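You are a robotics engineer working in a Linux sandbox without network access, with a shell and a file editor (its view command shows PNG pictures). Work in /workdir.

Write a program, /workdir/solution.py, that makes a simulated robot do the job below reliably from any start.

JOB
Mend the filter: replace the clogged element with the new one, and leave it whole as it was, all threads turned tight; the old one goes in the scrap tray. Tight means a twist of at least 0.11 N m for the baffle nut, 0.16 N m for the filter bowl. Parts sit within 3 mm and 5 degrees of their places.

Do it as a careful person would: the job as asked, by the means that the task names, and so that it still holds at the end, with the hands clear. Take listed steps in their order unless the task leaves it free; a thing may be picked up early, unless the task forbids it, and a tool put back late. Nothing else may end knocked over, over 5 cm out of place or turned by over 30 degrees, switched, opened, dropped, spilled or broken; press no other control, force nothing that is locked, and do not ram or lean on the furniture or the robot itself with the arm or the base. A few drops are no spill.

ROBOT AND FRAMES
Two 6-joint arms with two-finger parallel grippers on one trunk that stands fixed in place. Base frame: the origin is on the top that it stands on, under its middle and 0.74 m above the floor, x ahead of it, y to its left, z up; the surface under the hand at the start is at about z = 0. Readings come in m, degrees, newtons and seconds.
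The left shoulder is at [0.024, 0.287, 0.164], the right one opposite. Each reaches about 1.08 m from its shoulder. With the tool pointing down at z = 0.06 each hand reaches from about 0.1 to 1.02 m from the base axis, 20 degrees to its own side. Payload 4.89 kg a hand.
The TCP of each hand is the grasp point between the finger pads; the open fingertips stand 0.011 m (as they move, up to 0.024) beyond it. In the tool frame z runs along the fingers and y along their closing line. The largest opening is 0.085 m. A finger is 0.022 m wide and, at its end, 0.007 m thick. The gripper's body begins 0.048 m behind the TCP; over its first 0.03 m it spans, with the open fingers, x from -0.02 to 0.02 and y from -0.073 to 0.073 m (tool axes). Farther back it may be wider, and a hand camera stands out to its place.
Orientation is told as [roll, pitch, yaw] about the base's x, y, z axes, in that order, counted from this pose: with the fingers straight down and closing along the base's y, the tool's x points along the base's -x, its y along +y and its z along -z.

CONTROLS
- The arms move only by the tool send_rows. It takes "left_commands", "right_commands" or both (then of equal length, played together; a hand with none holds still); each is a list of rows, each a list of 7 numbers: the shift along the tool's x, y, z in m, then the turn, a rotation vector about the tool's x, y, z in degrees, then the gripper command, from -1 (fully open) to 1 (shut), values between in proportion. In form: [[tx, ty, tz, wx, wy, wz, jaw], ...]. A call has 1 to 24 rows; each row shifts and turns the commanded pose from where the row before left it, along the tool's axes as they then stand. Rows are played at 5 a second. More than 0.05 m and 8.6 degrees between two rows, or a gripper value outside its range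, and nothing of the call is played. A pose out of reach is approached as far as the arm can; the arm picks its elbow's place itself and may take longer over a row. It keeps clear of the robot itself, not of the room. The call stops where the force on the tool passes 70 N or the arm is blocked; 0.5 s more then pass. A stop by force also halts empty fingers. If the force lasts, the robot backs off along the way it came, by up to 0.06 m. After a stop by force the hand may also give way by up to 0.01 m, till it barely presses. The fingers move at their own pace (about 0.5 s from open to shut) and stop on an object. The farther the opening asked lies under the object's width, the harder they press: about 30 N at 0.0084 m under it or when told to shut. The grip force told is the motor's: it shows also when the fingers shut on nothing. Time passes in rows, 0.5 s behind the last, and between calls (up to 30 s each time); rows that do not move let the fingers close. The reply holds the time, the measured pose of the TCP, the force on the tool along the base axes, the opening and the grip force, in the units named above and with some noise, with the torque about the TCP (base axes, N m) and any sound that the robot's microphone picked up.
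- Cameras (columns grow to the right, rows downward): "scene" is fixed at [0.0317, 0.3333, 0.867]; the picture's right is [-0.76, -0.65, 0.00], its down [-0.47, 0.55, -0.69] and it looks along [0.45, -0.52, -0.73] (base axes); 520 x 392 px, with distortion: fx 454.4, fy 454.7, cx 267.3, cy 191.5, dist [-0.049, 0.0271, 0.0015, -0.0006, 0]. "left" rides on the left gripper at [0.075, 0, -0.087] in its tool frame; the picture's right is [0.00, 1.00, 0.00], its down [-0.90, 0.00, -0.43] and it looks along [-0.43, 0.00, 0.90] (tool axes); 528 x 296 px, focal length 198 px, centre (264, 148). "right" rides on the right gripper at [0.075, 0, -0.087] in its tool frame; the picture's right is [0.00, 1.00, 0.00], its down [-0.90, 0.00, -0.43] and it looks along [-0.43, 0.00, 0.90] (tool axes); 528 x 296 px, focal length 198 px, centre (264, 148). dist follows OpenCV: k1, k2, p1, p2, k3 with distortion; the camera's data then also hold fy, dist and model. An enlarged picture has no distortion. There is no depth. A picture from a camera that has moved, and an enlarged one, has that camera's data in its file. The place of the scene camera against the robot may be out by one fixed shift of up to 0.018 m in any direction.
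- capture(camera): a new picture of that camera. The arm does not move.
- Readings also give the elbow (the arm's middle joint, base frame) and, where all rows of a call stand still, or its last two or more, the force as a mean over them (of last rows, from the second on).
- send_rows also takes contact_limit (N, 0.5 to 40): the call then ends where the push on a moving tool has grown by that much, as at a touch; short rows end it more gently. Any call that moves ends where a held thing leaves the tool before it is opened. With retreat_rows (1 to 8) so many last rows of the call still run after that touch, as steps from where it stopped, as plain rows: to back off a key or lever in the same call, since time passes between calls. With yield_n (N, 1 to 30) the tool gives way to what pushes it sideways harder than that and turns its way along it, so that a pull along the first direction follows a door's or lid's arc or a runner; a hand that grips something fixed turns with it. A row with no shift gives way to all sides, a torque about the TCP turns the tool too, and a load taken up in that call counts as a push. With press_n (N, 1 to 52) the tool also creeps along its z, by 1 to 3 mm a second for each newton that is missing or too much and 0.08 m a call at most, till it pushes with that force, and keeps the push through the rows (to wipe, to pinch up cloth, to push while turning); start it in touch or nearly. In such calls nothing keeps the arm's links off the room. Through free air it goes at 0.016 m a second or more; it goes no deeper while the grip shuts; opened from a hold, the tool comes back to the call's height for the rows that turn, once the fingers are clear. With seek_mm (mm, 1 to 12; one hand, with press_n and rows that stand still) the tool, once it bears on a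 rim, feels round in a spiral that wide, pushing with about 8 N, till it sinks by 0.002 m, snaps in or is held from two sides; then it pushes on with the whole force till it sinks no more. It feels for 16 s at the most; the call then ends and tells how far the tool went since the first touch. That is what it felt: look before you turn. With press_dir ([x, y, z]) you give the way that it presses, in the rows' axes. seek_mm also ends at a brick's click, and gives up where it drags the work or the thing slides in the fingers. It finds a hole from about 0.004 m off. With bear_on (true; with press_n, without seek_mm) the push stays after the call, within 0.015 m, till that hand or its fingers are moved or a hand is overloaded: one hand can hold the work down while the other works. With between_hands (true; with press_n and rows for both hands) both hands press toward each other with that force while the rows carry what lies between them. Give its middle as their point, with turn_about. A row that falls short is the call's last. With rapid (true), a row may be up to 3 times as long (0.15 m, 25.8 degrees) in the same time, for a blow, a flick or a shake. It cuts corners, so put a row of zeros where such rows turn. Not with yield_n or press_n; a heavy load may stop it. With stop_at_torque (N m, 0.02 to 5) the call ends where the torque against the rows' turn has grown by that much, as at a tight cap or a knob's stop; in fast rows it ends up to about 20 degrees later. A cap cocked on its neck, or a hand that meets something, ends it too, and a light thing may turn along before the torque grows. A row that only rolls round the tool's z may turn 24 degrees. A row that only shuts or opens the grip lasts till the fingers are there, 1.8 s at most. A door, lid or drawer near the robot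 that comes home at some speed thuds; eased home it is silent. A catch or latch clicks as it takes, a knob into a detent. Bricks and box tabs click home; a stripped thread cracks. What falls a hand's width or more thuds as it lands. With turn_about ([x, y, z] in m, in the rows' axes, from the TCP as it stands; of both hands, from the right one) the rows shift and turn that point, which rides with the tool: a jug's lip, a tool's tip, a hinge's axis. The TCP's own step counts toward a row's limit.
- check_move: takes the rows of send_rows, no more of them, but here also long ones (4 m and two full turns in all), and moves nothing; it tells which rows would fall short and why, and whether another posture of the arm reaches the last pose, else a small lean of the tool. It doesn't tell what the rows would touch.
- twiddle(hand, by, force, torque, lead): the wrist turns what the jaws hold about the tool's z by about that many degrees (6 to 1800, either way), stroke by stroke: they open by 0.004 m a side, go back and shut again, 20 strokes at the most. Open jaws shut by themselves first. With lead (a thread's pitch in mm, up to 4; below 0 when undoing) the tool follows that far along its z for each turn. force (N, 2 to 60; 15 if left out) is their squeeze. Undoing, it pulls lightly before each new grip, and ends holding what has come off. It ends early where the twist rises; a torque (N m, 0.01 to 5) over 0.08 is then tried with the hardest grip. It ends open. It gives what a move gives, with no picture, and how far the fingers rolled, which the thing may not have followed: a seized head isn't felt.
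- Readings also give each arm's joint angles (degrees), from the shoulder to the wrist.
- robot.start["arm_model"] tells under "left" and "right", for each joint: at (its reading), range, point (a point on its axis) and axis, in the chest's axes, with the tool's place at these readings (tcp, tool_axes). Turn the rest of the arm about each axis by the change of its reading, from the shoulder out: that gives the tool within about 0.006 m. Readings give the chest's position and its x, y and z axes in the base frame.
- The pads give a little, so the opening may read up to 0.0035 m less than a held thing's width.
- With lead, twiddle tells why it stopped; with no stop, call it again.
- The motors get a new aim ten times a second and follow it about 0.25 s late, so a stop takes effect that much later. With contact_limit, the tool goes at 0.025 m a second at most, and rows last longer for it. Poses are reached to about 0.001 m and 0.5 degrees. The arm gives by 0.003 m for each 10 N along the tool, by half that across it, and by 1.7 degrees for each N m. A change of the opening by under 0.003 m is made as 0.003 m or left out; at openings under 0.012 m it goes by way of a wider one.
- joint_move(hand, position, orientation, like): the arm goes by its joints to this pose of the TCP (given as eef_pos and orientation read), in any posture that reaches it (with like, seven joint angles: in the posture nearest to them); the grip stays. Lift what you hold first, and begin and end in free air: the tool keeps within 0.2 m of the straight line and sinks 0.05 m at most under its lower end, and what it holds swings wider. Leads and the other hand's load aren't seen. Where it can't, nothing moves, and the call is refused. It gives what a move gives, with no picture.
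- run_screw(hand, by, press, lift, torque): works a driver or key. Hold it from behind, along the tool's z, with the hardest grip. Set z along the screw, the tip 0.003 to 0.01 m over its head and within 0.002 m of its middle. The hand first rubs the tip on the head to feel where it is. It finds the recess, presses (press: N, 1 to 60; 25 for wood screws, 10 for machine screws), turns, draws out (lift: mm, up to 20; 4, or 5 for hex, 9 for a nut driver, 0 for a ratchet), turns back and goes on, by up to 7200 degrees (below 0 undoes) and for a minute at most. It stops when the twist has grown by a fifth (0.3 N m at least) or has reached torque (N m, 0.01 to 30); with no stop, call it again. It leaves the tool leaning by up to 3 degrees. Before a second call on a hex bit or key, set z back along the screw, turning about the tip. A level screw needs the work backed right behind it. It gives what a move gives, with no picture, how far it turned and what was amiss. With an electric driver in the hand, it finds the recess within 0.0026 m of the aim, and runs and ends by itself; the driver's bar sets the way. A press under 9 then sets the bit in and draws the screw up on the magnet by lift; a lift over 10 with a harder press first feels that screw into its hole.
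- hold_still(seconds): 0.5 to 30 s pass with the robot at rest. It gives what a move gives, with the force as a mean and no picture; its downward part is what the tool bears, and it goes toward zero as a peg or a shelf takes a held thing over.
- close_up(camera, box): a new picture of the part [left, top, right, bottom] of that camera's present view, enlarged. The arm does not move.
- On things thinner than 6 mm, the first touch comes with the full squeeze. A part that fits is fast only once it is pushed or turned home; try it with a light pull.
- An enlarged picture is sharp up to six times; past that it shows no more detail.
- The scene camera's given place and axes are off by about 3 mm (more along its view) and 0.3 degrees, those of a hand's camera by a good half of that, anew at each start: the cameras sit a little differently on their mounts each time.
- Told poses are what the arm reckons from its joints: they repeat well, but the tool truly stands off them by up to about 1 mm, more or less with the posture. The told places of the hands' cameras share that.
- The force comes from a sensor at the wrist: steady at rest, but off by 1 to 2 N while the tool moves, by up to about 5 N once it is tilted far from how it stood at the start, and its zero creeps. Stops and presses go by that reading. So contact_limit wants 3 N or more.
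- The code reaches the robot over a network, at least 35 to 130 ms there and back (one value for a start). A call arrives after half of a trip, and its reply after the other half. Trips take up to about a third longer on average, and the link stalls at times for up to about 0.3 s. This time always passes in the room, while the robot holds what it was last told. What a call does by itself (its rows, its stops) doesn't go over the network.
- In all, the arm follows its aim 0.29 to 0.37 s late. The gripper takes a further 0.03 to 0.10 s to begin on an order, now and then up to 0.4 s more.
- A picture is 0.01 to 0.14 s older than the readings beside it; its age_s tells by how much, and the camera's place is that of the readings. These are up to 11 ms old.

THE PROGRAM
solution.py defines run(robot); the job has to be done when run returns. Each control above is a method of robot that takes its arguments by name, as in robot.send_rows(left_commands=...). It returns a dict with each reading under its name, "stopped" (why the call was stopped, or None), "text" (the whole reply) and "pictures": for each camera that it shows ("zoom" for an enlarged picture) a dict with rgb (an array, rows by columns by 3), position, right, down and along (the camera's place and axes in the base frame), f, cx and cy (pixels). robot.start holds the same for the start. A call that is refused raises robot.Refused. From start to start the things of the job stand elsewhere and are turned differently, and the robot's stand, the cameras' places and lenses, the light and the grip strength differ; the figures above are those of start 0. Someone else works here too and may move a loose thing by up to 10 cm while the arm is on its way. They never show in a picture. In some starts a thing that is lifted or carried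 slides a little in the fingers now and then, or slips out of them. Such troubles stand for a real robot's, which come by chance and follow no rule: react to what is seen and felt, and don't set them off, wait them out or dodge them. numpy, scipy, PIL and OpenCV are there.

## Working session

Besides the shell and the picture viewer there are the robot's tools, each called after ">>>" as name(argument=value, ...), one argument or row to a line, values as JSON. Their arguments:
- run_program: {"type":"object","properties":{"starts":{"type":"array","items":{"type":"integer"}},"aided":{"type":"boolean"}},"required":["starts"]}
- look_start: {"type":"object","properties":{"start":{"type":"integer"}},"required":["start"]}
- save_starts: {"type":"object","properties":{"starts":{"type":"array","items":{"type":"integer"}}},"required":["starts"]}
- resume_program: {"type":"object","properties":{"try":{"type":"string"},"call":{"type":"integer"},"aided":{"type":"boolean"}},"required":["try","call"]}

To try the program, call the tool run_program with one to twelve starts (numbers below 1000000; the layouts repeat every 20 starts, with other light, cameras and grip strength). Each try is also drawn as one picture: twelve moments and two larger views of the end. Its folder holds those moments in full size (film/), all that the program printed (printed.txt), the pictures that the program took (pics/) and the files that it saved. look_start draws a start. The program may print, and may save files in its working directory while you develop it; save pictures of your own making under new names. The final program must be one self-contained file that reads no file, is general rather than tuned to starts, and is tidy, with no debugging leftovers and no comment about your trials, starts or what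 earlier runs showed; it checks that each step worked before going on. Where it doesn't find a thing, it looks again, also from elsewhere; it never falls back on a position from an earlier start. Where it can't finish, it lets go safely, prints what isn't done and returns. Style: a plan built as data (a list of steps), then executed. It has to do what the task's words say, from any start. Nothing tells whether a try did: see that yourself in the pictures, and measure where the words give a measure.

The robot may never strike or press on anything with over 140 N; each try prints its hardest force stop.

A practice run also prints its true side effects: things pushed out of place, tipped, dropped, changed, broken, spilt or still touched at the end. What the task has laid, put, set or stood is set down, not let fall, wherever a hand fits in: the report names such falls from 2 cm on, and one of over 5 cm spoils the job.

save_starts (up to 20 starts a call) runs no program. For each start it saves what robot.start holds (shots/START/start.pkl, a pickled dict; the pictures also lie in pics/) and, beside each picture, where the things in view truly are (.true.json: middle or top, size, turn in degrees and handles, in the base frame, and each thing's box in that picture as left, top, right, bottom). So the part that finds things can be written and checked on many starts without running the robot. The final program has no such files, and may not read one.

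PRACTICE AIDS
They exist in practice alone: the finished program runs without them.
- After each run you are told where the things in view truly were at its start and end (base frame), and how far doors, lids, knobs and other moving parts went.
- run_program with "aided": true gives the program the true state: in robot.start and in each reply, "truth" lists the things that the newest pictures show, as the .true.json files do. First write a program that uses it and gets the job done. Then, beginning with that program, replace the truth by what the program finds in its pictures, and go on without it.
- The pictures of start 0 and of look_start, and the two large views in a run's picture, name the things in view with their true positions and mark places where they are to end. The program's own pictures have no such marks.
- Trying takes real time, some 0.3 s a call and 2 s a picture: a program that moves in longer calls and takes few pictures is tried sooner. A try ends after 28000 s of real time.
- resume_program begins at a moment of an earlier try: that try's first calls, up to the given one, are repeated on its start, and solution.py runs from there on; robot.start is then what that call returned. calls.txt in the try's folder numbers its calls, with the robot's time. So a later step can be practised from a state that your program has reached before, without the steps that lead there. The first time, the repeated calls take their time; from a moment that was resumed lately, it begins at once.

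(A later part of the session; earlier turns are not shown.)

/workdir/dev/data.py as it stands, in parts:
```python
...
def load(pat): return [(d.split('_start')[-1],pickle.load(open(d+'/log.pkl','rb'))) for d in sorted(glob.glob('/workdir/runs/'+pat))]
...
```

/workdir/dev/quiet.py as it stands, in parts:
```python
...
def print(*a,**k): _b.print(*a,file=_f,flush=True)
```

```bash
cd /workdir/dev && cat p_job.py
```

```text
# ---------------------------------------------------------------- the work

LOOKOUTS = [pose_of(position, yaw) for *position, yaw in (
    (0.40, -0.15, 0.38, 0), (0.33, -0.10, 0.30, 0), (0.21, -0.10, 0.30, 0), (0.24, -0.08, 0.30, 90),
    (0.22, 0.08, 0.30, 0), (0.24, 0.08, 0.30, -90), (0.33, 0.08, 0.30, 0))]
IDLE = pose_of((0.45, 0.47, 0.42))
SHOULDERS = ((0.06, 0.42), (0.06, -0.42))
SURE = 0.4          # agreement with the pictures from which a part counts as seen
CERTAIN = 0.58      # and from which there is no need to look further
MOST_LEAN = 45


class Job:
    def __init__(self, robot):
        self.hand, self.idle_hand = Hand(robot, "right"), Hand(robot, "left")
        self.table, self.parts = Table(), make_parts()
        self.filter = Part("filter", FILTER, BLUE, HEAD_TOP)
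        self.tray = None
        self.held, self.load = None, None       # the part in the hand; its middle and axis in the tool frame

    # ---- what is known

    def located(self, part):
        return part.middle is not None and self.tray is not None

    def on_stud(self, part):
        return part.middle is not None and part.upright and apart(part.middle, self.filter.middle) < 0.003

    def in_place(self, part):
        return self.on_stud(part) and abs(part.bottom - part.seat) < 0.002

    def fitted(self, part):
        return self.in_place(part) and (part.tight or not part.pitch)

    def inside_tray(self, points):
        """How far points lie inside the tray's rim."""
        middle, sides = self.tray.mean(axis=0), np.diff(self.tray[:3], axis=0)
        return np.min(np.linalg.norm(sides, axis=1) / 2 - np.abs((points[..., :2] - middle) @ unit(sides).T), axis=-1)

    def scrapped(self, part):
        return part.middle is not None and self.inside_tray(part.middle) > 0.015 and part.bottom < 0.01

    def set_aside(self, part):
        return (part.middle is not None and part.upright and part.bottom < 0.003
                and apart(part.middle, self.filter.middle) > 0.09 and self.inside_tray(part.middle) < 0)

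    def obstacles(self, but=None):
        """The height of what stands on each cell of the table, but for one part."""
        heights, cells = self.table.heights.copy(), self.table.cells
        if self.tray is not None:
            heights[self.inside_tray(cells) > -0.003] = TRAY_RIM
            heights[self.inside_tray(cells) > 0.01] = TRAY_FLOOR
        if self.filter.middle is not None:
            off = apart(cells, self.filter.middle)
            heights = np.where(off < HEAD_REACH, np.minimum(heights, HEAD_TOP), heights)
            heights[off < 0.008] = STUD_TOP
        for part in self.parts.values():
            if part is not but and part.middle is not None:
                points = part.shape.surface(part.middle, part.axis)
                np.maximum.at(heights, self.table.index(points), points[:, 2])
        return heights

    # ---- getting about

    def outside(self, opening):
        """Points on the hand and on what it holds, in the tool frame."""
        load = [self.held.shape.surface(*self.load)[::11]] if self.held else []
        return np.vstack([hand_points(opening), *load])

    def ways_to(self, goal):
        """Ways up, across and down, with the turn before or after the crossing; the less crowded first.
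        A load is kept as low as what is under it allows."""
        start, heights, ways = self.hand.aim, self.obstacles(self.held), []
        for corner in (np.array([*start[:3], *goal[3:]]), np.array([*goal[:3], *start[3:]])):
            level = [at_height(pose, 0.0) for pose in (start, corner, goal)]
            points = placed(self.outside(self.hand.opening), spaced(level, 0.01, 10)).reshape(-1, 3)
            under = np.minimum(self.table.grown(heights, 0.015)[self.table.index(points)], 0.14)
            z = max(np.max(under - points[:, 2]) + 0.018, start[2], goal[2], 0.0 if self.held else 0.2)
            ways.append((self.table.crowding(heights, points + z * UP), [*(raised(pose, z) for pose in level), goal]))
        return [way for _, way in sorted(ways, key=lambda entry: entry[0])]

    def travel(self, goal, beyond=()):
        """Go to a pose if it, and the poses beyond it, can be reached. Tells whether they can."""
        way = next((way for way in self.ways_to(goal) if self.hand.can_reach([*way, *beyond])), None)
        for pose, step in zip(way or [], (0.012, 0.025, 0.025, 0.02)):
            arrived = self.hand.move(pose, step=step if self.held else 0.04)
            self.check_hold()
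            if not arrived:
                raise Astray
        return way is not None

    def approach(self, options, part, gap):
        """Of the (cost, pose) options, take the cheapest and least crowded one in reach, and stop over it."""
        costs, poses = map(np.array, zip(*options))
        costs += self.table.crowding(self.obstacles(part), placed(self.outside(part.opening), poses))
        for pose in poses[np.argsort(costs)[:80]]:
            if self.travel(raised(pose, gap(pose)), [pose]):
                return pose
        raise Trouble(f"the hand can't get there with the {part.name}")

    # ---- finding things

    def look_from(self, poses, point=None, radius=0.0):
        return [self.hand.look(point, radius) for pose in poses if self.travel(pose)]

    def survey(self, turn=0):
        """Look the table over, and note what is bare and where the tray is."""
        views = self.look_from([pose + [0, 0, 0, 0, 0, turn] for pose in LOOKOUTS])
        if not views:
            raise Trouble("the table can't be looked over")
        if self.hand.camera.table_hue is None:
            points = grid(np.arange(0.12, 0.35, 0.005), span(0.25, 0.005), [0.0])
            tones = [sample(view.tones, view.project(points[view.shows(points)])) for view in views]
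            self.hand.camera.table_hue = np.median(np.vstack(tones), axis=0)[:2]
        for view in views:
            self.table.learn(view)
        tray = self.table.find_tray(views)
        self.tray = self.tray if tray is None else tray
        return views

    def find_filter(self, views):
        """Find the filter's axis. Views from all round it also show how the camera sits on the hand."""
        level, loose = HEAD_TOP + FILTER.height / 2, [0.003, 0.003, 0, 0, 0]
        shifts = grid(span(0.03, 0.003), span(0.03, 0.003), [0])
        found = [match(self.filter, views, [(at_height(place, level), UP)], shifts, loose)
                 for place in self.table.likely_places(self.parts["guard"], views, [0.065])[:4]]
        middle, _, agreement = max(found, key=lambda result: result[2], default=(None, None, 0))
        if agreement < 0.25:
            return
        views = []
        for yaw in (0, 90, 180, -90):
            if self.hand.move(pose_of(at_height(middle, self.hand.aim[2]), self.hand.aim[5]),
                              pose_of(at_height(middle, 0.16), self.hand.aim[5]), pose_of(at_height(middle, 0.16), yaw)):
                views.append(self.hand.look(raised(middle, -0.01), 0.058))
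        for reach in (0.006, 0.002):
            middle, _, agreement = fit(self.filter, middle, UP, views, loose, reach, self.hand.camera)
        if agreement > 0.55 and len(views) > 2:
            self.filter.middle = middle
            for part in self.parts.values():
                if part.name != "new element":
                    part.settle(at_height(middle, part.seat + part.shape.height / 2), UP)
        else:
            self.hand.camera.correct(np.zeros(6))

    def on_axis(self, part, views):
        """The best match of the part standing on the filter's axis."""
        seated = at_height(self.filter.middle, part.seat + part.shape.height / 2)
        return match(part, views, [(seated, UP)], grid([0], [0], np.arange(0, 0.06, 0.001)),
                     [0.0005, 0.0005, 0.002, 0, 0])

    def at_rest(self, part, views, place):
        """The best match of the part standing or lying near a place."""
        shifts = grid(span(0.024, 0.003), span(0.024, 0.003), [0, 0.005])
        results = [self.on_axis(part, views)] if apart(place, self.filter.middle) < 0.04 else []
        for tilt in part.rests:
            lying = tilt % 180 > 0
            headings = range(0, 180 if part.reversible else 360, 15) if lying else [0]
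            axes = [direction(tilt, heading) for heading in headings]
            poses = [(at_height(place, part.shape.depth_below(axis)), axis) for axis in axes]
            results.append(match(part, views, poses, shifts, [0.003, 0.003, 0.002, 0.03 * lying, 0.15 * lying], 2, 0.003))
        return max(results, key=lambda result: result[2])

    def anyhow(self, part, views, place):
        """The best match of the part near a place at any height and tilt, as when it leans on something."""
        axes = [direction(tilt, heading) for tilt in range(0, 91 if part.reversible else 181, 15)
                for heading in np.linspace(0, 360, int(1 + 20 * np.sin(np.radians(tilt))), endpoint=False)]
        shifts = grid(span(0.016, 0.004), span(0.016, 0.004), span(0.02, 0.005))
        return match(part, views, [(place, axis) for axis in axes], shifts, [0.004] * 3 + [0.15] * 2, 6, 0.004)

    def inspect(self, part, place):
        """The best match of the part near a place, seen enlarged from three sides."""
        stands = np.clip(place[:2] + [[0, -0.13], [-0.07, 0], [0, 0.13]], [0.21, -0.2], [0.35, 0.16])
        views = self.look_from([pose_of((*stand, 0.3)) for stand in stands], place, 0.04 + part.shape.height / 2)
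        best = self.at_rest(part, views, place)
        if best[2] < CERTAIN:
            free = self.anyhow(part, views, place)
            best = free if free[2] > best[2] + 0.08 else best
        return best

    def search(self, part, views):
        """Inspect the places where the views seem to show the part."""
        places = [*self.table.likely_places(part, views, np.arange(0.015, 0.14, 0.015))[:5], self.filter.middle]
        places.sort(key=lambda place: -max(self.at_rest(part, views, place)[2], 0.5))
        best = (None, UP, SURE)
        for place in places[:3]:
            if best[2] < CERTAIN:
                best = max(best, self.inspect(part, place), key=lambda result: result[2])
        part.settle(*best[:2])
        if part.middle is not None and part.bottom < 0.01:
            self.table.clear(part.shape.surface(part.middle, part.axis))

    def find(self, part):
        part.middle = None
        self.hand.open_to(part.opening)
        for turn in (0, 45, -45, 0):
            self.search(part, self.survey(turn))
            if part.middle is not None:
                return
        raise Trouble(f"the {part.name} is nowhere to be seen")

    def confirm(self, part):
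        """Check from close by that the part is still there, and correct its place."""
        view = self.hand.look(part.middle, 0.015 + np.hypot(part.shape.radius, part.shape.height / 2))
        if self.on_stud(part):
            middle, axis, agreement = self.on_axis(part, [view])
        else:
            middle, axis, agreement = match(
                part, [view], [(part.middle, part.axis)], grid(span(0.008, 0.002), span(0.008, 0.002), [0]),
                [0.003, 0.003, 0, 0, 0.1 * (45 < tilt_of(part.axis) < 135)])
        if agreement < SURE - 0.05:
            raise Astray
        part.settle(middle, axis)

    # ---- taking a part

    def check_hold(self):
        if self.held and not self.hand.holding:
            self.held = None
            raise Astray

    def carried(self, pose):
        """The middle and the axis of the held part with the hand in this pose."""
        return placed(self.load[0][None], pose)[0], axes_of(pose) @ self.load[1]

    def measure_load(self):
        """See how the part lies between the pads. Tells whether that could be made out."""
        part, tool = self.held, axes_of(self.hand.pose)
        view = self.hand.look(self.carried(self.hand.pose)[0], 0.012 + max(part.shape.radius, part.shape.height / 2))
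        self.check_hold()
        middle, axis = self.carried(self.hand.pose)
        best = match(part, [view], [(middle, axis)], grid(span(0.003, 0.001), span(0.002, 0.001), [0]) @ tool.T,
                     [0.002, 0.002, 0.0003, 0.002, 0.002])
        if best[2] < 0.6:
            poses = [(middle, turned(tool[:, 1] * np.radians(angle)) @ axis) for angle in span(24, 3)]
            shifts = grid(span(0.008, 0.001), [0], np.arange(-0.006, 0.021, 0.002)) @ tool.T
            slid = match(part, [view], poses, shifts, [0.002] * 3 + [0.05] * 2, 3)
            best = slid if slid[2] > best[2] + 0.15 else best
        if best[2] > SURE:
            self.load = ((best[0] - self.hand.pose[:3]) @ tool, best[1] @ tool)
        return best[2] > SURE

    def held_square(self):
        """Whether the part sits along the fingers and in the middle of the pads."""
        part, seen = self.held, self.measure_load()
        middle, axis = self.load
        return (seen and abs(middle[0]) < (0.0013 if part.pitch else 0.0025) and axis[2] < 0
                and abs(middle[2] - (PAD + part.hold - part.shape.height / 2)) < 0.004
                and abs(axis[0]) * part.shape.height < 0.003)

    def grips(self, part):
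        """(cost, pose) of the ways to take the part across its axis; those along the axis are the cheapest."""
        tilt, heading = tilt_of(part.axis), np.degrees(np.arctan2(part.axis[1], part.axis[0]))
        yaws = span(180, 15) if part.upright or tilt > 170 else heading + span(180, 180)
        leans = [*span(MOST_LEAN, 15), *([tilt, -tilt] if 0 < tilt < MOST_LEAN else [])]
        pad = part.middle + part.axis * (part.hold - part.shape.height / 2) * (tilt < MOST_LEAN)
        for yaw, lean in [(0, 0)] if self.on_stud(part) else [(yaw, lean) for yaw in yaws for lean in leans]:
            fingers = axes_of(pose_of(pad, yaw, lean))[:, 2]
            lowest = part.bottom + 0.0045 + 0.011 * (abs(fingers[2]) + np.hypot(fingers[0], fingers[1]))
            along = abs(fingers @ part.axis) if part.reversible else -fingers @ part.axis
            yield (0.04 * np.degrees(np.arccos(min(along, 1))) + 0.002 * abs(yaw),
                   pose_of(at_height(pad, max(pad[2], lowest)) - PAD * fingers, yaw, lean))

    def over(self, part, pose):
        """How far over a pose the open fingers are clear of the part."""
        return part.top + 0.02 - placed(hand_points(part.opening), pose)[:, 2].min()

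    def pick_up(self, part):
        if self.held:
            return
        self.hand.open_to(part.opening)
        pose = self.approach(self.grips(part), part, lambda grip: self.over(part, grip))
        for looks in range(5):
            before = part.middle
            if not self.in_place(part):
                self.confirm(part)
            pose[:2] += (part.middle - before)[:2]
            self.hand.centre(raised(pose, self.over(part, pose)))
            if looks and apart(part.middle, before) < 0.001:
                break
        else:
            raise Astray
        if self.hand.feel(pose[2], 6):
            raise Astray
        self.hand.centre(pose)
        self.hand.shut()
        self.held, tool = part, axes_of(self.hand.pose)
        self.load = ((part.middle - self.hand.pose[:3]) @ tool * [1, 0, 1], part.axis @ tool)
        self.check_hold()
        if part.pitch and self.on_stud(part):
            self.unscrew(part)
        elif self.hand.feel(pose[2] + 0.01, 15):
            self.check_hold()
            self.let_go()
            raise Astray
        part.middle = None

    def unscrew(self, part):
        """Turn the held part off its thread, until it follows a light pull."""
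        part.tight, to_go = False, 360 * part.turns + 45
        for _ in range(8):
            start = pose_of(at_height(self.filter.middle, self.hand.pose[2]), self.hand.pose[5])
            if not self.hand.feel(start[2] + 0.006, 8):
                return self.check_hold()
            self.check_hold()
            self.hand.move(start, step=0.003)
            rolled, _ = self.hand.twiddle(-np.clip(to_go, 240, 1800), force=30, lead=-1000 * part.pitch)
            to_go -= rolled
            if not self.hand.holding:
                self.hand.centre(pose_of(at_height(self.filter.middle, self.hand.pose[2]), self.hand.pose[5]))
                self.hand.shut()
        raise Trouble(f"the {part.name} doesn't come off")

    # ---- putting a part down

    def let_go(self):
        """Open the hand and draw it up off the part."""
        part, self.held = self.held, None
        self.hand.open_to(part.opening)
        self.hand.move(raised(self.hand.aim, max(self.over(part, self.hand.aim), 0.02)), step=0.015)

    def set_downs(self, spots, floor):
        """(cost, pose) of the ways to put the held part on the (cost, spot) options, as upright as the hand can."""
        middle, axis = self.load
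        axis = -axis if self.held.reversible and axis[2] > 0 else axis
        askew = np.degrees(np.arctan2(axis[0], -axis[2]))
        rest = next(rest for rest in self.held.rests + (180,) if abs(askew) - rest < MOST_LEAN + 25)
        lean = np.clip(askew - np.sign(askew) * rest, -MOST_LEAN, MOST_LEAN) * (abs(askew) > 5)
        for yaw in span(180, 30):
            pose = pose_of((0, 0, 0), yaw, lean)
            lowest = placed(self.outside(self.hand.opening), pose)[:, 2].min()
            for cost, spot in spots:
                yield (cost + 0.002 * abs(abs(yaw) - 90 * (rest > 0)),
                       pose_of(at_height(spot - self.carried(pose)[0], floor - lowest), yaw, lean))

    def lower(self, pose):
        """Lower the held part till it bears, and leave it there. Tells whether it came down where it should."""
        part, clear = self.held, self.hand.aim
        touched = self.hand.feel(pose[2] - 0.012, 4)
        self.check_hold()
        if not touched or self.hand.pose[2] > pose[2] + 0.018:
            self.hand.move(clear, step=0.012)
            self.check_hold()
            return False
        middle, axis = self.carried(self.hand.pose)
        if tilt_of(axis) < 30 or part.reversible and tilt_of(axis) > 150:
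            floor = TRAY_FLOOR * (self.inside_tray(middle) > 0)
            middle, axis = at_height(middle, floor + part.shape.height / 2), UP
        part.settle(middle, axis)
        self.let_go()
        self.confirm(part)
        return True

    def free_spots(self):
        """(cost, spot) of the roomiest places in easy reach, near the filter but away from tall things."""
        heights, cells = self.obstacles(self.held), self.table.cells
        room, off = self.table.room(heights > 0), apart(cells, self.filter.middle)
        cost = (60 * np.maximum(0.075 - room, 0) + 15 * np.maximum(0.15 - self.table.room(heights > 0.2), 0) + 3 * off
                + 30 * np.maximum(0.35 - np.minimum(*(apart(cells, shoulder) for shoulder in SHOULDERS)), 0))
        cost[(room < self.held.shape.radius + 0.01) | (off < 0.11)] = np.inf
        spots = []
        while len(spots) < 6 and np.isfinite(cost.min()):
            spots.append((cost.min(), cells[np.unravel_index(cost.argmin(), cost.shape)]))
            cost[apart(cells, spots[-1][1]) < 0.04] = np.inf
        if not spots:
            raise Trouble(f"there is no room for the {self.held.name}")
        return spots

    def park(self):
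        """Stand the held part on a free spot of the table."""
        self.measure_load()
        pose = self.approach(self.set_downs(self.free_spots(), 0.0), self.held, lambda _: 0.03)
        if not self.lower(pose):
            self.table.heights[apart(self.table.cells, pose) < 0.02] = TRAY_RIM

    def slide_on(self, part):
        """Lower the held part over the stud till it bears. Tells whether it got as far as it should."""
        above = self.hand.aim
        bears = part.seat + part.pitch * part.turns + self.load[0][2] + part.shape.height / 2
        for depth in (0.008, -0.006):
            self.hand.centre(at_height(above, self.hand.aim[2]))
            touched = self.hand.feel(bears + depth, 4)
            if touched and self.hand.holding and self.hand.pose[2] > bears + 0.004 and not part.pitch:
                self.hand.stay(4, press_n=5, seek_mm=2)
                self.hand.aim = self.hand.pose
                touched = self.hand.feel(bears + depth, 4)
            self.check_hold()
            if touched:
                break
        if touched and abs(self.hand.pose[2] - bears) < 0.004 and (not part.pitch or self.held_square()):
            return True
        self.hand.move(above, step=0.006)
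        self.check_hold()
        return False

    def tighten(self, part):
        """Turn the part down its thread until the twist is reached. A twist that comes early doesn't count."""
        turned_by, full = 0, 360 * part.turns
        for _ in range(8):
            rolled, stop = self.hand.twiddle(np.clip(full + 540 - turned_by, 90, 1800), force=15,
                                             lead=1000 * part.pitch, torque=part.torque)
            turned_by += rolled
            part.tight = "torque asked for" in stop and turned_by > full - 240
            if "torque asked for" in stop or turned_by > full + 500:
                break

    # ---- the steps

    def look_round(self, part):
        self.idle_hand.move(at_height(self.idle_hand.aim, IDLE[2]), IDLE)
        for turn in (0, 45, -45):
            views = self.survey(turn)
            if self.filter.middle is None:
                self.find_filter(views)
            if self.filter.middle is not None and self.tray is not None:
                return self.search(part, views)
        raise Trouble("the filter or the scrap tray is nowhere to be seen")

    def take_off(self, part):
        self.pick_up(part)
        self.park()

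    def scrap(self, part):
        self.pick_up(part)
        self.measure_load()
        if abs(self.load[1][0]) > 0.4:
            return self.park()
        middle = at_height(self.tray.mean(axis=0), 0.0)
        spots = [(20 * apart(spot, middle), spot) for spot in middle + grid(span(0.03, 0.015), span(0.03, 0.015), [0])
                 if self.inside_tray(spot) > 0.03]
        pose = self.approach(self.set_downs(spots, TRAY_FLOOR), part, lambda _: 0.045)
        view = self.hand.look()
        floor = at_height(pose, TRAY_FLOOR)[:3] + [0.028 * direction(90, heading) for heading in range(0, 360, 10)]
        red = sample(view.mask(RED), view.project(floor[view.shows(floor, behind_too=True)]))
        if red.sum() < 0.6 * len(red) or not self.lower(pose):
            self.park()
            self.survey()

    def put_on(self, part):
        self.pick_up(part)
        if not self.held_square():
            return self.park()
        stack = self.obstacles(part)[apart(self.table.cells, self.filter.middle) < 0.02].max()
        offset = self.carried(pose_of((0, 0, 0)))[0]
        above = at_height(self.filter.middle - offset * (not part.pitch), stack + 0.018 + part.shape.height / 2 - offset[2])
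        if not self.travel(pose_of(above)):
            raise Trouble("the filter is out of reach")
        if not (self.held_square() and self.slide_on(part)):
            return self.park()
        if part.pitch:
            self.tighten(part)
        part.settle(at_height(self.filter.middle, part.seat + part.shape.height / 2), UP)
        self.let_go()
        self.confirm(part)

    def carry_out(self, action, goal, part):
        """Work at a step until its goal holds, finding the part anew whenever it has gone astray."""
        for _ in range(12):
            try:
                if part.middle is None and not self.held and self.filter.middle is not None:
                    self.find(part)
                if not self.held and goal(self, part):
                    return
                action(self, part)
            except Astray:
                part.middle = None
        raise Trouble(f"it keeps going wrong with the {part.name}")

    def clear_away(self):
        """Put down whatever is still held, and raise the hand."""
        try:
            if self.held:
                self.park()
        except (Trouble, Astray, self.hand.robot.Refused):
            pass
        if self.hand.holding:
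            self.hand.feel(0.0, 4)
        self.hand.open_to(min(self.hand.opening + 0.02, WIDEST))
        self.hand.move(at_height(self.hand.aim, max(self.hand.aim[2], 0.3)))


PLAN = [
    ("find the filter, the scrap tray and the new element", Job.look_round, Job.located, "new element"),
    ("lift the guard off", Job.take_off, Job.set_aside, "guard"),
    ("unscrew the bowl", Job.take_off, Job.set_aside, "bowl"),
    ("unscrew the baffle nut", Job.take_off, Job.set_aside, "nut"),
    ("put the clogged element in the scrap tray", Job.scrap, Job.scrapped, "old element"),
    ("fit the new element", Job.put_on, Job.fitted, "new element"),
    ("screw the baffle nut on tight", Job.put_on, Job.fitted, "nut"),
    ("screw the bowl on tight", Job.put_on, Job.fitted, "bowl"),
    ("put the guard back", Job.put_on, Job.fitted, "guard"),
]


def run(robot):
    job, steps = Job(robot), list(PLAN)
    try:
        while steps:
            _, action, goal, name = steps[0]
            job.carry_out(action, goal, job.parts[name])
            steps.pop(0)
        print("The filter is mended.")
    except (Trouble, robot.Refused) as reason:
        print(f"Stopped: {reason}. Not done: {'; '.join(step[0] for step in steps)}.")
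    finally:
        job.clear_away()
```

```bash
cd /workdir && ls runs | tail -5 && ls runs/019_start54 && grep -v noreach runs/019_start54/trace.txt | cut -c1-190 | head -220
```

```text
016_start52
016_start53
017_start42
018_start52
019_start54
calls.txt
film
film.png
log.pkl
pics
printed.txt
solution.py
table.pkl
trace.txt
   0.0  DROPS {}
   0.0  carry_out look_round located new element
  35.9   survey -> <7> tray [0.1904 0.1292] [0.188, 0.131, 0.015]
  59.2   find_filter ->  [ 0.2981 -0.      0.0805] err [ 0.1 -0.  -0.5] tilt 0/0 cam [ 0.6  0.4 -3.   1.4  0.5  0.1]
  59.2   search new element <7>
  78.6    inspect -> ([ 0.2352 -0.1398  0.018 ] [ 0. -0.  1.] 0.591) err [ 0.2  0.2 -0. ] tilt 0/0
  78.6   search ->  [ 0.2352 -0.1398  0.018 ] err [ 0.2  0.2 -0. ] tilt 0/0 q 0.16
  78.6  carry_out take_off set_aside guard
  78.6   pick_up guard
  83.3    approach -> [ 0.2981 -0.      0.084   0.      0.      0.    ] 
  97.8    SOUND heard: pop
  97.8   park
  98.9    measure_load -> True [ 0.3  0.1 19.4] [-0. -0. -1.] err [ 0.1 -0.  -0.1] tilt 0/0 q 0.69
 105.6    approach -> [ 0.1803 -0.0551  0.0485  0.     -0.      0.    ] 
 108.7    STOP send_rows stopped in row 13 (right hand): the force on the tool changed by as much as was asked; the [0.181, -0.0544, 0.0481] [0.7, 0.3, 0.9]
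 112.2    confirm ->  [ 0.1808 -0.0545  0.029 ] err [-0.2  0.5 -0. ] tilt 0/0 q 0.85
 112.2    lower -> True 
 112.2  carry_out take_off set_aside bowl
 112.2   pick_up bowl
 118.4    approach -> [ 0.2981 -0.      0.09    0.      0.      0.    ] 
 134.5    unscrew bowl
 135.7     STOP send_rows stopped in row 2 (right hand): the force on the tool changed by as much as was asked; the  [0.2978, -0.0001, 0.0904] [0.5, 0.3, 0.8]
 199.4     twiddle -1125.0 -741.0 None [0.2986, -0.0002, 0.0955] [-0.5, 0.1, -159.8] 0.073
 207.1     STOP send_rows stopped in row 3 (right hand): the force on the tool changed by as much as was asked; the  [0.2987, 0.0004, 0.0959] [0.4, 0.0, 0.4]
 256.4     twiddle -384.0 -384.0 None [0.2984, -0.0003, 0.098] [0.6, -0.4, 44.2] 0.073
 261.1   park
 262.2    measure_load -> True [ 0.1  0.1 13. ] [-0.01 -0.   -1.  ] err [ 0.1  0.6 -0. ] tilt 0/0 q 0.80
 270.1    approach -> [ 0.3451 -0.1251  0.0576  0.     -0.      0.    ] 
 273.2    STOP send_rows stopped in row 12 (right hand): the force on the tool changed by as much as was asked; the [0.3461, -0.1248, 0.0572] [1.1, 0.3, 0.7]
 277.2    confirm ->  [ 0.3455 -0.125   0.0445] err [-0.5  0.  -0.5] tilt 0/0 q 0.87
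 277.2    lower -> True 
 277.2  carry_out take_off set_aside nut
 277.2   pick_up nut
 283.3    approach -> [ 0.2981 -0.      0.1095  0.      0.      0.    ] 
 287.6    unscrew nut
 288.7     STOP send_rows stopped in row 2 (right hand): the force on the tool changed by as much as was asked; the  [0.298, -0.0, 0.1092] [-0.2, -0.1, 0.7]
 357.9     twiddle -1800.0 -920.0 None [0.298, -0.0002, 0.1124] [-0.5, 0.4, -160.2] 0.0361
 361.2     STOP send_rows stopped in row 3 (right hand): the force on the tool changed by as much as was asked; the  [0.298, -0.0001, 0.1125] [0.4, 0.2, 1.0]
 437.4     twiddle -1285.0 -900.0 None [0.2981, -0.0003, 0.1158] [-1.0, -0.2, -160.8] 0.0361
 440.8     STOP send_rows stopped in row 3 (right hand): the force on the tool changed by as much as was asked; the  [0.2981, -0.0, 0.116] [-0.2, 0.4, 0.9]
 473.3     twiddle -385.0 -360.0 it has come off its thread and is still held [0.298, 0.0002, 0.1225] [0.1, -0.1, -161.0] 0.0239
 474.4   park
 475.5    measure_load -> True [-0.9  0.1 22.8] [ 0.01  0.   -1.  ] err [-0.8 -0.4 -1.4] tilt 0/0 q 0.77
 497.7    approach -> [ 0.4341 -0.1701  0.0304  0.      0.      0.    ] 
 500.8    STOP send_rows stopped in row 13 (right hand): the force on the tool changed by as much as was asked; the [0.4347, -0.1694, 0.0288] [0.5, -0.1, 1.9]
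 504.6    confirm ->  [ 0.4346 -0.1693  0.0075] err [-0.4  0.7 -0.5] tilt 0/0 q 0.59
 504.6    lower -> True 
 504.6  carry_out scrap scrapped old element
 504.6   pick_up old element
 511.4    approach -> [ 0.2981 -0.      0.085   0.      0.      0.    ] 
 526.6   measure_load -> True [-0.6  0.  24.3] [ 0.  0. -1.] err [ 0.4  0.7 -0. ] tilt 0/0 q 0.70
 533.7   approach -> [  0.1899   0.1294   0.0464   0.       0.     -30.    ] 
 539.1   STOP send_rows stopped in row 18 (right hand): the force on the tool changed by as much as was asked; the [0.1906, 0.1297, 0.046] [0.5, 0.4, 1.6]
 542.7   confirm ->  [0.1909 0.1298 0.022 ] err [-0.1 -0.2 -0. ] tilt 0/0 q 0.77
 542.7   lower -> True 
 542.7  carry_out put_on fitted new element
 542.7   pick_up new element
 550.8    approach -> [  0.2343  -0.1366   0.0395   0.     -15.     -75.    ] 
 551.9    confirm ->  [ 0.2355 -0.1398  0.018 ] err [ 0.5  0.2 -0. ] tilt 0/0 q 0.82
 555.9    confirm ->  [ 0.2354 -0.1401  0.018 ] err [ 0.4 -0.1 -0. ] tilt 0/0 q 0.82
 569.4   measure_load -> True [ 3.1  0.1 22.7] [-0.26 -0.   -0.97] err [0.8 0.1 0.4] tilt 0/0 q 0.72
 569.4   held_square -> False 
 569.4   park
 570.6    measure_load -> True [ 3.   0.1 22.8] [-0.26  0.   -0.97] err [0.8 0.  0.3] tilt 0/0 q 0.74
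 574.3    approach -> [  0.2534  -0.1124   0.0408   0.     -14.9951 -60.    ] 
 577.4    STOP send_rows stopped in row 12 (right hand): the force on the tool changed by as much as was asked; the [0.2522, -0.1128, 0.0408] [0.4, 0.6, 1.6]
 580.9    confirm ->  [ 0.2535 -0.1155  0.018 ] err [ 0.5 -0.5  0. ] tilt 0/0 q 0.84
 580.9    lower -> True 
 580.9   pick_up new element
 587.2    approach -> [  0.2535  -0.1155   0.04     0.       0.     -60.    ] 
 588.3    confirm ->  [ 0.2534 -0.1155  0.018 ] err [ 0.4 -0.5  0. ] tilt 0/0 q 0.74
 593.3    confirm ->  [ 0.2535 -0.1154  0.018 ] err [ 0.5 -0.4 -0. ] tilt 0/0 q 0.74
 604.2   measure_load -> True [ 0.1  0.  23. ] [-0.  0. -1.] err [ 0.4  0.5 -0.2] tilt 0/0 q 0.71
 604.2   held_square -> True 
 612.2   measure_load -> True [ 0.1  0.  23.1] [ 0.  0. -1.] err [ 0.1 -0.2 -0.4] tilt 0/0 q 0.70
 612.2   held_square -> True 
 612.2   slide_on new element
 618.7    STOP send_rows stopped in row 5 (right hand): the force on the tool changed by as much as was asked; the  [0.2983, 0.0002, 0.086] [0.6, 0.8, 2.3]
 618.7   slide_on -> True 
 622.2   confirm ->  [0.298  0.     0.0629] err [ 0.   0.  -0.1] tilt 0/0 q 0.68
 622.2  carry_out put_on fitted nut
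 622.2   pick_up nut
 629.0    approach -> [ 0.4346 -0.1693  0.0285  0.      0.      0.    ] 
 630.0    confirm ->  [ 0.4348 -0.1694  0.0075] err [-0.2  0.6 -0.5] tilt 0/0 q 0.64
 635.0    confirm ->  [ 0.4346 -0.1693  0.0075] err [-0.4  0.7 -0.5] tilt 0/0 q 0.66
 642.5   measure_load -> True [-0.1  0.1 21. ] [ 0. -0. -1.] err [0.5 0.5 0.2] tilt 0/0 q 0.60
 642.5   held_square -> True 
 649.8   measure_load -> True [-0.1  0.1 21.1] [ 0. -0. -1.] err [0.5 0.4 0.3] tilt 0/0 q 0.60
 649.8   held_square -> True 
 649.8   slide_on nut
 658.8    STOP send_rows stopped in row 5 (right hand): the force on the tool changed by as much as was asked; the  [0.298, -0.0001, 0.1169] [0.3, 0.3, 1.5]
 659.9    measure_load -> True [-0.1  0.1 21.1] [ 0. -0. -1.] err [ 0.1 -0.  -0.2] tilt 0/0 q 0.67
 659.9    held_square -> True 
 659.9   slide_on -> True 
 722.8   twiddle 1800.0 1010.0 None [0.298, -0.0008, 0.115] [0.0, -0.2, -109.7] 0.0353
 791.8   twiddle 1690.0 1080.0 None [0.2981, -0.0003, 0.1106] [-0.6, 0.6, -109.9] 0.0353
 813.9   twiddle 610.0 62.0 the twist at the wrist rose to the torque asked for [0.2982, -0.0003, 0.1101] [0.3, 0.5, -11.0] 0.0353
 813.9   tighten ->  tight True
 817.3   confirm ->  [0.2982 0.     0.0885] err [0.2 0.  0.5] tilt 0/0 q 0.62
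 817.3  carry_out put_on fitted bowl
 817.3   pick_up bowl
 823.5    approach -> [ 0.3455 -0.125   0.054   0.      0.      0.    ] 
 824.6    confirm ->  [ 0.3457 -0.1249  0.0445] err [-0.3  0.1 -0.5] tilt 0/0 q 0.89
 825.9    confirm ->  [ 0.3457 -0.1249  0.0445] err [-0.3  0.1 -0.5] tilt 0/0 q 0.88
 836.0   measure_load -> True [0.  0.1 9. ] [ 0.  0. -1.] err [ 0.6  0.2 -0.6] tilt 0/0 q 0.80
 836.0   held_square -> True 
 842.9   measure_load -> True [0.  0.1 9. ] [ 0.  0. -1.] err [-0.1 -0.1 -0.4] tilt 0/0 q 0.77
 842.9   held_square -> True 
 842.9   slide_on bowl
 849.7    STOP send_rows stopped in row 5 (right hand): the force on the tool changed by as much as was asked; the  [0.298, -0.0001, 0.0956] [0.1, 0.3, 1.6]
 850.8    measure_load -> True [0.  0.1 9.1] [ 0.  0. -1.] err [-0.   0.  -0.5] tilt 0/0 q 0.74
 850.8    held_square -> True 
 850.8   slide_on -> True 
 916.6   twiddle 1620.0 1010.0 None [0.2981, -0.0002, 0.0903] [0.1, -0.7, -109.5] 0.0714
 940.9   twiddle 610.0 80.0 the twist at the wrist rose to the torque asked for [0.2982, -0.0001, 0.0904] [-0.5, -0.1, -22.1] 0.0718
 940.9   tighten ->  tight True
 944.6   confirm ->  [0.298 0.    0.081] err [-0.  0. -0.] tilt 0/0 q 0.85
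 944.6  carry_out put_on fitted guard
 944.6   pick_up guard
 951.2    approach -> [ 0.1808 -0.0545  0.048   0.      0.      0.    ] 
 952.3    confirm ->  [ 0.1807 -0.0544  0.029 ] err [-0.3  0.6 -0. ] tilt 0/0 q 0.86
 957.2    confirm ->  [ 0.181  -0.0545  0.029 ] err [-0.   0.5 -0. ] tilt 0/0 q 0.87
 972.8   measure_load -> True [-0.   0.1 19.2] [-0. -0. -1.] err [ 0.1 -0.2 -0.1] tilt 0/0 q 0.80
 972.8   held_square -> True 
 980.2   measure_load -> True [-0.1  0.1 19.3] [-0. -0. -1.] err [0.4 0.1 0. ] tilt 0/0 q 0.79
 980.2   held_square -> True 
 980.2   slide_on guard
 993.9    STOP send_rows stopped in row 5 (right hand): the force on the tool changed by as much as was asked; the  [0.2979, -0.0003, 0.0856] [0.7, 1.1, 1.7]
 993.9   slide_on -> True 
 997.4   confirm ->  [ 0.2978 -0.0001  0.067 ] err [-0.2 -0.1  1. ] tilt 0/0 q 0.55
 997.4   pick_up guard
1002.8    approach -> [ 0.2978 -0.0001  0.086   0.      0.      0.    ] 
1003.9    confirm RAISES Astray 
1003.9    pick_up RAISES Astray 
1003.9   find guard
1039.4    survey -> <7> tray [0.1894 0.1305] [0.188, 0.131, 0.015]
1039.4    search guard <7>
1055.5     inspect -> ([ 0.2976 -0.0005  0.0663] [0. 0. 1.] 0.612) err [-0.4 -0.5  0.3] tilt 0/0
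1055.5    search ->  [ 0.2976 -0.0005  0.0663] err [-0.4 -0.5  0.3] tilt 0/0 q 0.20
1057.3  END cpu 20 pics 61
```

View /workdir/start0/pics/000_scene.png

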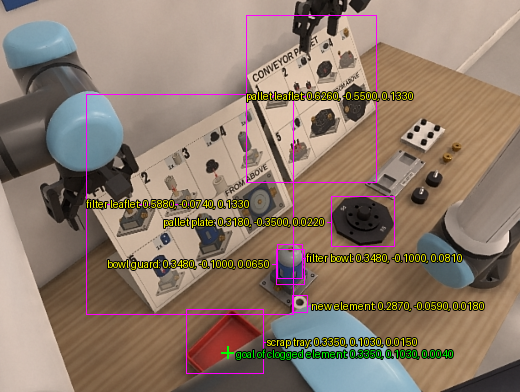

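```bash
cd /workdir && awk '{print substr($0,1,150)}' runs/019_start54/calls.txt | sed -n '1,3p;478,505p'; cat runs/019_start54/printed.txt | cut -c1-300 | tail; python - <<'E'
import pickle
L=pickle.load(open('/workdir/runs/019_start54/log.pkl','rb'))
for e in L:
    for t in e['truth']:
        if t['name']=='bowl guard' and e['tag']!='survey': print(round(e['t']),e['tag'],{k:v for k,v in t.items() if k not in('name','box')})
E
```

```text
1 2.3 s send_rows
2 2.4 s check_move
3 3.3 s send_rows
478 980.3 s close_up
479 985.9 s send_rows
480 988.6 s send_rows
481 989.5 s send_rows
482 990.5 s send_rows
483 991.4 s send_rows
484 992.3 s send_rows
485 993.9 s send_rows
486 995.0 s send_rows
487 996.3 s send_rows
488 997.4 s hold_still
489 997.5 s close_up
490 998.5 s send_rows
491 998.7 s check_move
492 999.8 s send_rows
493 1000.8 s send_rows
494 1001.7 s send_rows
495 1002.8 s send_rows
496 1003.9 s hold_still
497 1004.0 s close_up
498 1005.0 s send_rows
499 1005.1 s check_move
500 1007.2 s send_rows
501 1008.9 s send_rows
502 1010.0 s hold_still
503 1010.1 s close_up
504 1010.2 s check_move
505 1011.5 s send_rows
The filter is mended.
41 find_filter {'centre': [0.298, 0.0, 0.065], 'size': [0.057, 0.057, 0.058], 'yaw': -90.0, 'tilt': 0, 'foot_top_z': [0.036, 0.094]}
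46 find_filter {'centre': [0.298, 0.0, 0.065], 'size': [0.057, 0.057, 0.058], 'yaw': -90.0, 'tilt': 0, 'foot_top_z': [0.036, 0.094]}
50 find_filter {'centre': [0.298, 0.0, 0.065], 'size': [0.057, 0.057, 0.058], 'yaw': -90.0, 'tilt': 0, 'foot_top_z': [0.036, 0.094]}
59 find_filter {'centre': [0.298, 0.0, 0.065], 'size': [0.057, 0.057, 0.058], 'yaw': -90.0, 'tilt': 0, 'foot_top_z': [0.036, 0.094]}
73 inspect {'centre': [0.298, 0.0, 0.065], 'size': [0.057, 0.057, 0.058], 'yaw': -90.0, 'tilt': 0, 'foot_top_z': [0.036, 0.094]}
76 inspect {'centre': [0.298, 0.0, 0.065], 'size': [0.057, 0.057, 0.058], 'yaw': -90.0, 'tilt': 0, 'foot_top_z': [0.036, 0.094]}
79 inspect {'centre': [0.298, 0.0, 0.065], 'size': [0.057, 0.057, 0.058], 'yaw': -90.0, 'tilt': 0, 'foot_top_z': [0.036, 0.094]}
99 measure_load {'centre': [0.298, 0.0, 0.075], 'size': [0.057, 0.057, 0.058], 'yaw': -90.0, 'tilt': 0, 'foot_top_z': [0.046, 0.104]}
112 confirm {'centre': [0.181, -0.055, 0.029], 'size': [0.057, 0.057, 0.058], 'yaw': -90.0, 'tilt': 0, 'foot_top_z': [0.0, 0.058]}
262 measure_load {'centre': [0.181, -0.055, 0.029], 'size': [0.057, 0.057, 0.058], 'yaw': -90.0, 'tilt': 0, 'foot_top_z': [0.0, 0.058]}
277 confirm {'centre': [0.181, -0.055, 0.029], 'size': [0.057, 0.057, 0.058], 'yaw': -90.0, 'tilt': 0, 'foot_top_z': [0.0, 0.058]}
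476 measure_load {'centre': [0.181, -0.055, 0.029], 'size': [0.057, 0.057, 0.058], 'yaw': -90.0, 'tilt': 0, 'foot_top_z': [0.0, 0.058]}
505 confirm {'centre': [0.181, -0.055, 0.029], 'size': [0.057, 0.057, 0.058], 'yaw': -90.0, 'tilt': 0, 'foot_top_z': [0.0, 0.058]}
527 measure_load {'centre': [0.181, -0.055, 0.029], 'size': [0.057, 0.057, 0.058], 'yaw': -90.0, 'tilt': 0, 'foot_top_z': [0.0, 0.058]}
535 scrap {'centre': [0.181, -0.055, 0.029], 'size': [0.057, 0.057, 0.058], 'yaw': -90.0, 'tilt': 0, 'foot_top_z': [0.0, 0.058]}
543 confirm {'centre': [0.181, -0.055, 0.029], 'size': [0.057, 0.057, 0.058], 'yaw': -90.0, 'tilt': 0, 'foot_top_z': [0.0, 0.058]}
552 confirm {'centre': [0.181, -0.055, 0.029], 'size': [0.057, 0.057, 0.058], 'yaw': -90.0, 'tilt': 0, 'foot_top_z': [0.0, 0.058]}
556 confirm {'centre': [0.181, -0.055, 0.029], 'size': [0.057, 0.057, 0.058], 'yaw': -90.0, 'tilt': 0, 'foot_top_z': [0.0, 0.058]}
569 measure_load {'centre': [0.181, -0.055, 0.029], 'size': [0.057, 0.057, 0.058], 'yaw': -90.0, 'tilt': 0, 'foot_top_z': [0.0, 0.058]}
571 measure_load {'centre': [0.181, -0.055, 0.029], 'size': [0.057, 0.057, 0.058], 'yaw': -90.0, 'tilt': 0, 'foot_top_z': [0.0, 0.058]}
581 confirm {'centre': [0.181, -0.055, 0.029], 'size': [0.057, 0.057, 0.058], 'yaw': -90.0, 'tilt': 0, 'foot_top_z': [0.0, 0.058]}
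588 confirm {'centre': [0.181, -0.055, 0.029], 'size': [0.057, 0.057, 0.058], 'yaw': -90.0, 'tilt': 0, 'foot_top_z': [0.0, 0.058]}
593 confirm {'centre': [0.181, -0.055, 0.029], 'size': [0.057, 0.057, 0.058], 'yaw': -90.0, 'tilt': 0, 'foot_top_z': [0.0, 0.058]}
604 measure_load {'centre': [0.181, -0.055, 0.029], 'size': [0.057, 0.057, 0.058], 'yaw': -90.0, 'tilt': 0, 'foot_top_z': [0.0, 0.058]}
612 measure_load {'centre': [0.181, -0.055, 0.029], 'size': [0.057, 0.057, 0.058], 'yaw': -90.0, 'tilt': 0, 'foot_top_z': [0.0, 0.058]}
622 confirm {'centre': [0.181, -0.055, 0.029], 'size': [0.057, 0.057, 0.058], 'yaw': -90.0, 'tilt': 0, 'foot_top_z': [0.0, 0.058]}
630 confirm {'centre': [0.181, -0.055, 0.029], 'size': [0.057, 0.057, 0.058], 'yaw': -90.0, 'tilt': 0, 'foot_top_z': [0.0, 0.058]}
635 confirm {'centre': [0.181, -0.055, 0.029], 'size': [0.057, 0.057, 0.058], 'yaw': -90.0, 'tilt': 0, 'foot_top_z': [0.0, 0.058]}
642 measure_load {'centre': [0.181, -0.055, 0.029], 'size': [0.057, 0.057, 0.058], 'yaw': -90.0, 'tilt': 0, 'foot_top_z': [0.0, 0.058]}
650 measure_load {'centre': [0.181, -0.055, 0.029], 'size': [0.057, 0.057, 0.058], 'yaw': -90.0, 'tilt': 0, 'foot_top_z': [0.0, 0.058]}
660 measure_load {'centre': [0.181, -0.055, 0.029], 'size': [0.057, 0.057, 0.058], 'yaw': -90.0, 'tilt': 0, 'foot_top_z': [0.0, 0.058]}
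817 confirm {'centre': [0.181, -0.055, 0.029], 'size': [0.057, 0.057, 0.058], 'yaw': -90.0, 'tilt': 0, 'foot_top_z': [0.0, 0.058]}
825 confirm {'centre': [0.181, -0.055, 0.029], 'size': [0.057, 0.057, 0.058], 'yaw': -90.0, 'tilt': 0, 'foot_top_z': [0.0, 0.058]}
826 confirm {'centre': [0.181, -0.055, 0.029], 'size': [0.057, 0.057, 0.058], 'yaw': -90.0, 'tilt': 0, 'foot_top_z': [0.0, 0.058]}
836 measure_load {'centre': [0.181, -0.055, 0.029], 'size': [0.057, 0.057, 0.058], 'yaw': -90.0, 'tilt': 0, 'foot_top_z': [0.0, 0.058]}
843 measure_load {'centre': [0.181, -0.055, 0.029], 'size': [0.057, 0.057, 0.058], 'yaw': -90.0, 'tilt': 0, 'foot_top_z': [0.0, 0.058]}
851 measure_load {'centre': [0.181, -0.055, 0.029], 'size': [0.057, 0.057, 0.058], 'yaw': -90.0, 'tilt': 0, 'foot_top_z': [0.0, 0.058]}
945 confirm {'centre': [0.181, -0.055, 0.029], 'size': [0.057, 0.057, 0.058], 'yaw': -90.0, 'tilt': 0, 'foot_top_z': [0.0, 0.058]}
952 confirm {'centre': [0.181, -0.055, 0.029], 'size': [0.057, 0.057, 0.058], 'yaw': -90.0, 'tilt': 0, 'foot_top_z': [0.0, 0.058]}
957 confirm {'centre': [0.181, -0.055, 0.029], 'size': [0.057, 0.057, 0.058], 'yaw': -90.0, 'tilt': 0, 'foot_top_z': [0.0, 0.058]}
973 measure_load {'centre': [0.181, -0.054, 0.039], 'size': [0.057, 0.057, 0.058], 'yaw': -90.0, 'tilt': 0, 'foot_top_z': [0.01, 0.068]}
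980 measure_load {'centre': [0.298, 0.0, 0.172], 'size': [0.057, 0.057, 0.058], 'yaw': -90.0, 'tilt': 0, 'foot_top_z': [0.143, 0.201]}
997 confirm {'centre': [0.298, 0.0, 0.066], 'size': [0.057, 0.057, 0.058], 'yaw': -90.0, 'tilt': 0, 'foot_top_z': [0.037, 0.095]}
1004 confirm {'centre': [0.298, 0.0, 0.066], 'size': [0.057, 0.057, 0.058], 'yaw': -90.0, 'tilt': 0, 'foot_top_z': [0.037, 0.095]}
1050 inspect {'centre': [0.298, 0.0, 0.066], 'size': [0.057, 0.057, 0.058], 'yaw': -90.0, 'tilt': 0, 'foot_top_z': [0.037, 0.095]}
1053 inspect {'centre': [0.298, 0.0, 0.066], 'size': [0.057, 0.057, 0.058], 'yaw': -90.0, 'tilt': 0, 'foot_top_z': [0.037, 0.095]}
1056 inspect {'centre': [0.298, 0.0, 0.066], 'size': [0.057, 0.057, 0.058], 'yaw': -90.0, 'tilt': 0, 'foot_top_z': [0.037, 0.095]}
```

```bash
cd /workdir && cat > solution.py <<'E'
import numpy as np
def show(tag,r):
    print(tag, r['stopped'], r['right_eef_pos'], r['right_orientation'], r['right_force'], r['right_opening'], [l for l in r['text'].split('\n') if 'heard' in l], sorted(k for k in r if not k.startswith(('left','right','chest'))))
def tr(robot):
    r=robot.close_up(camera='right',box=[132,74,396,222])
    print([(t['name'],t['centre'],t['yaw'],t['tilt']) for t in r.get('truth',[]) if 'guard' in t['name']])
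def run(robot):
    s=lambda rows,**k: robot.send_rows(right_commands=rows,**k)
    show('start',s([[0,0,0,0,0,0,1]])); tr(robot)
    show('up',s([[0,0,-0.004,0,0,0,1]]*2))
    show('turn',s([[0,0,0,0,0,5,1]]*5)); tr(robot)
    show('down',s([[0,0,0.003,0,0,0,1]]*5,contact_limit=4)); tr(robot)
    for n in (5,8,12,16,20,25):
        show(f'press{n}',s([[0,0,0,0,0,0,1]]*5,press_n=n)); tr(robot)
    show('pull',s([[0,0,-0.001,0,0,0,1]]*4,contact_limit=4)); tr(robot)
    show('pull',s([[0,0,-0.001,0,0,0,1]]*6,contact_limit=8)); tr(robot)
    show('pull',s([[0,0,-0.001,0,0,0,1]]*6,contact_limit=15)); tr(robot)
    show('turnback',s([[0,0,0,0,0,-5,1]]*5)); tr(robot)
    show('down',s([[0,0,0.003,0,0,0,1]]*8,contact_limit=4)); tr(robot)
    for n in (5,8,12,16,20,25):
        show(f'press{n}',s([[0,0,0,0,0,0,1]]*5,press_n=n)); tr(robot)
    show('open',s([[0,0,0,0,0,0,-1]]))
    show('up',s([[0,0,-0.02,0,0,0,-1]]*4)); tr(robot)
E
```

```text
(no output)
```

>>> resume_program(
  try="019_start54",
  call=485,
  aided=true,
)

```text
start 54: the program ran to its end; ended at 1034 s after 44 calls; force stops 0; side effects: none; picture: runs/020_start54/film.png
truly, at the start (base frame, m): new element middle [0.235, -0.14, 0.018], turned -164.0 degrees; filter bowl middle [0.298, 0.0, 0.081], turned -90.0 degrees; bowl guard middle [0.298, 0.0, 0.065], turned -90.0 degrees; scrap tray top [0.188, 0.131, 0.004], turned -129.0 degrees; filter leaflet middle [0.525, 0.113, 0.133], turned -75.0 degrees; pallet leaflet middle [0.577, -0.45, 0.133], turned -90.0 degrees
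truly, at the end (base frame, m): filter bowl middle [0.298, 0.0, 0.081], turned -80.0 degrees; bowl guard middle [0.298, 0.0, 0.065], turned -90.0 degrees; clogged element middle [0.191, 0.13, 0.022], turned -120.0 degrees; scrap tray top [0.188, 0.131, 0.004], turned -129.0 degrees; scrap tray middle [0.188, 0.131, 0.015], turned -129.0 degrees; filter leaflet middle [0.525, 0.113, 0.133], turned -75.0 degrees; pallet plate middle [0.268, -0.25, 0.022], turned -86.0 degrees; pallet foot middle [0.198, -0.41, 0.021], turned -90.0 degrees
as the tool got [0.2987, 0.0002, 0.0812] [0.1, -0.3, -25.1] [0.1, 1.0, 2.2] 0.0566 [] ['pictures', 'stopped', 'stopped in row 2 (right hand)', 't', 'text', 'truth']
[('bowl guard', [0.298, 0.0, 0.066], -115.0, 0)]
pull None [0.2984, -0.0006, 0.0868] [0.1, -0.3, -25.1] [0.4, 0.4, 0.4] 0.0566 [] ['pictures', 'stopped', 't', 'text', 'truth']
[('bowl guard', [0.298, -0.001, 0.072], -115.0, 0)]
pull None [0.2984, -0.0006, 0.0932] [0.1, -0.3, -25.1] [0.4, 0.3, 0.4] 0.0566 [] ['pictures', 'stopped', 't', 'text', 'truth']
[('bowl guard', [0.298, -0.001, 0.078], -115.0, 0)]
turnback None [0.2984, -0.0006, 0.0931] [0.1, -0.3, 0.0] [0.6, 0.4, 0.7] 0.0566 [] ['pictures', 'stopped', 't', 'text', 'truth']
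[('bowl guard', [0.298, -0.001, 0.078], -90.0, 0)]
down stopped in row 6 (right hand): the force on the tool changed by as much as was asked; the commanded pose now lies on the row's line, as far along as the tool got [0.2984, -0.0006, 0.0812] [0.1, -0.3, -0.1] [0.8, 0.6, 1.9] 0.0566 [] ['pictures', 'stopped', 'stopped in row 6 (right hand)', 't', 'text', 'truth']
[('bowl guard', [0.298, 0.0, 0.066], -90.0, 0)]
press5 None [0.2984, -0.0006, 0.0811] [0.1, -0.3, -0.1] [0.4, 0.2, 4.5] 0.0566 [] ['pictures', 'stopped', 't', 'text', 'truth']
[('bowl guard', [0.298, 0.0, 0.066], -90.0, 0)]
press8 None [0.2985, -0.0005, 0.0811] [0.1, -0.3, -0.1] [0.0, -0.1, 6.8] 0.0566 [] ['pictures', 'stopped', 't', 'text', 'truth']
[('bowl guard', [0.298, 0.0, 0.066], -90.0, 0)]
press12 None [0.2984, -0.0002, 0.081] [0.2, -0.4, -0.1] [0.6, 1.3, 8.8] 0.0566 [] ['pictures', 'stopped', 't', 'text', 'truth']
[('bowl guard', [0.298, 0.0, 0.066], -90.0, 0)]
press16 None [0.2986, -0.0002, 0.0809] [0.2, -0.3, -0.1] [-1.1, 0.1, 16.4] 0.0566 [] ['pictures', 'stopped', 't', 'text', 'truth']
[('bowl guard', [0.298, 0.0, 0.066], -90.0, 0)]
press20 None [0.2986, 0.0003, 0.0811] [0.2, -0.5, -0.1] [0.4, -0.9, 18.9] 0.0566 [] ['pictures', 'stopped', 't', 'text', 'truth']
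[('bowl guard', [0.298, 0.0, 0.066], -90.0, 0)]
press25 None [0.2987, -0.0002, 0.0771] [0.2, -0.4, -0.1] [0.8, -2.2, 21.0] 0.0566 ['heard: snap'] ['heard', 'pictures', 'stopped', 't', 'text', 'truth']
[('bowl guard', [0.298, 0.0, 0.065], -90.0, 0)]
open None [0.2987, -0.0002, 0.0771] [0.2, -0.4, -0.1] [0.7, 0.6, 1.8] 0.0851 [] ['pictures', 'stopped', 't', 'text', 'truth']
up None [0.2978, -0.0006, 0.1488] [0.0, 0.0, -0.1] [0.8, 0.4, 1.1] 0.0851 [] ['pictures', 'stopped', 't', 'text', 'truth']
[('bowl guard', [0.298, 0.0, 0.065], -90.0, 0)]
```

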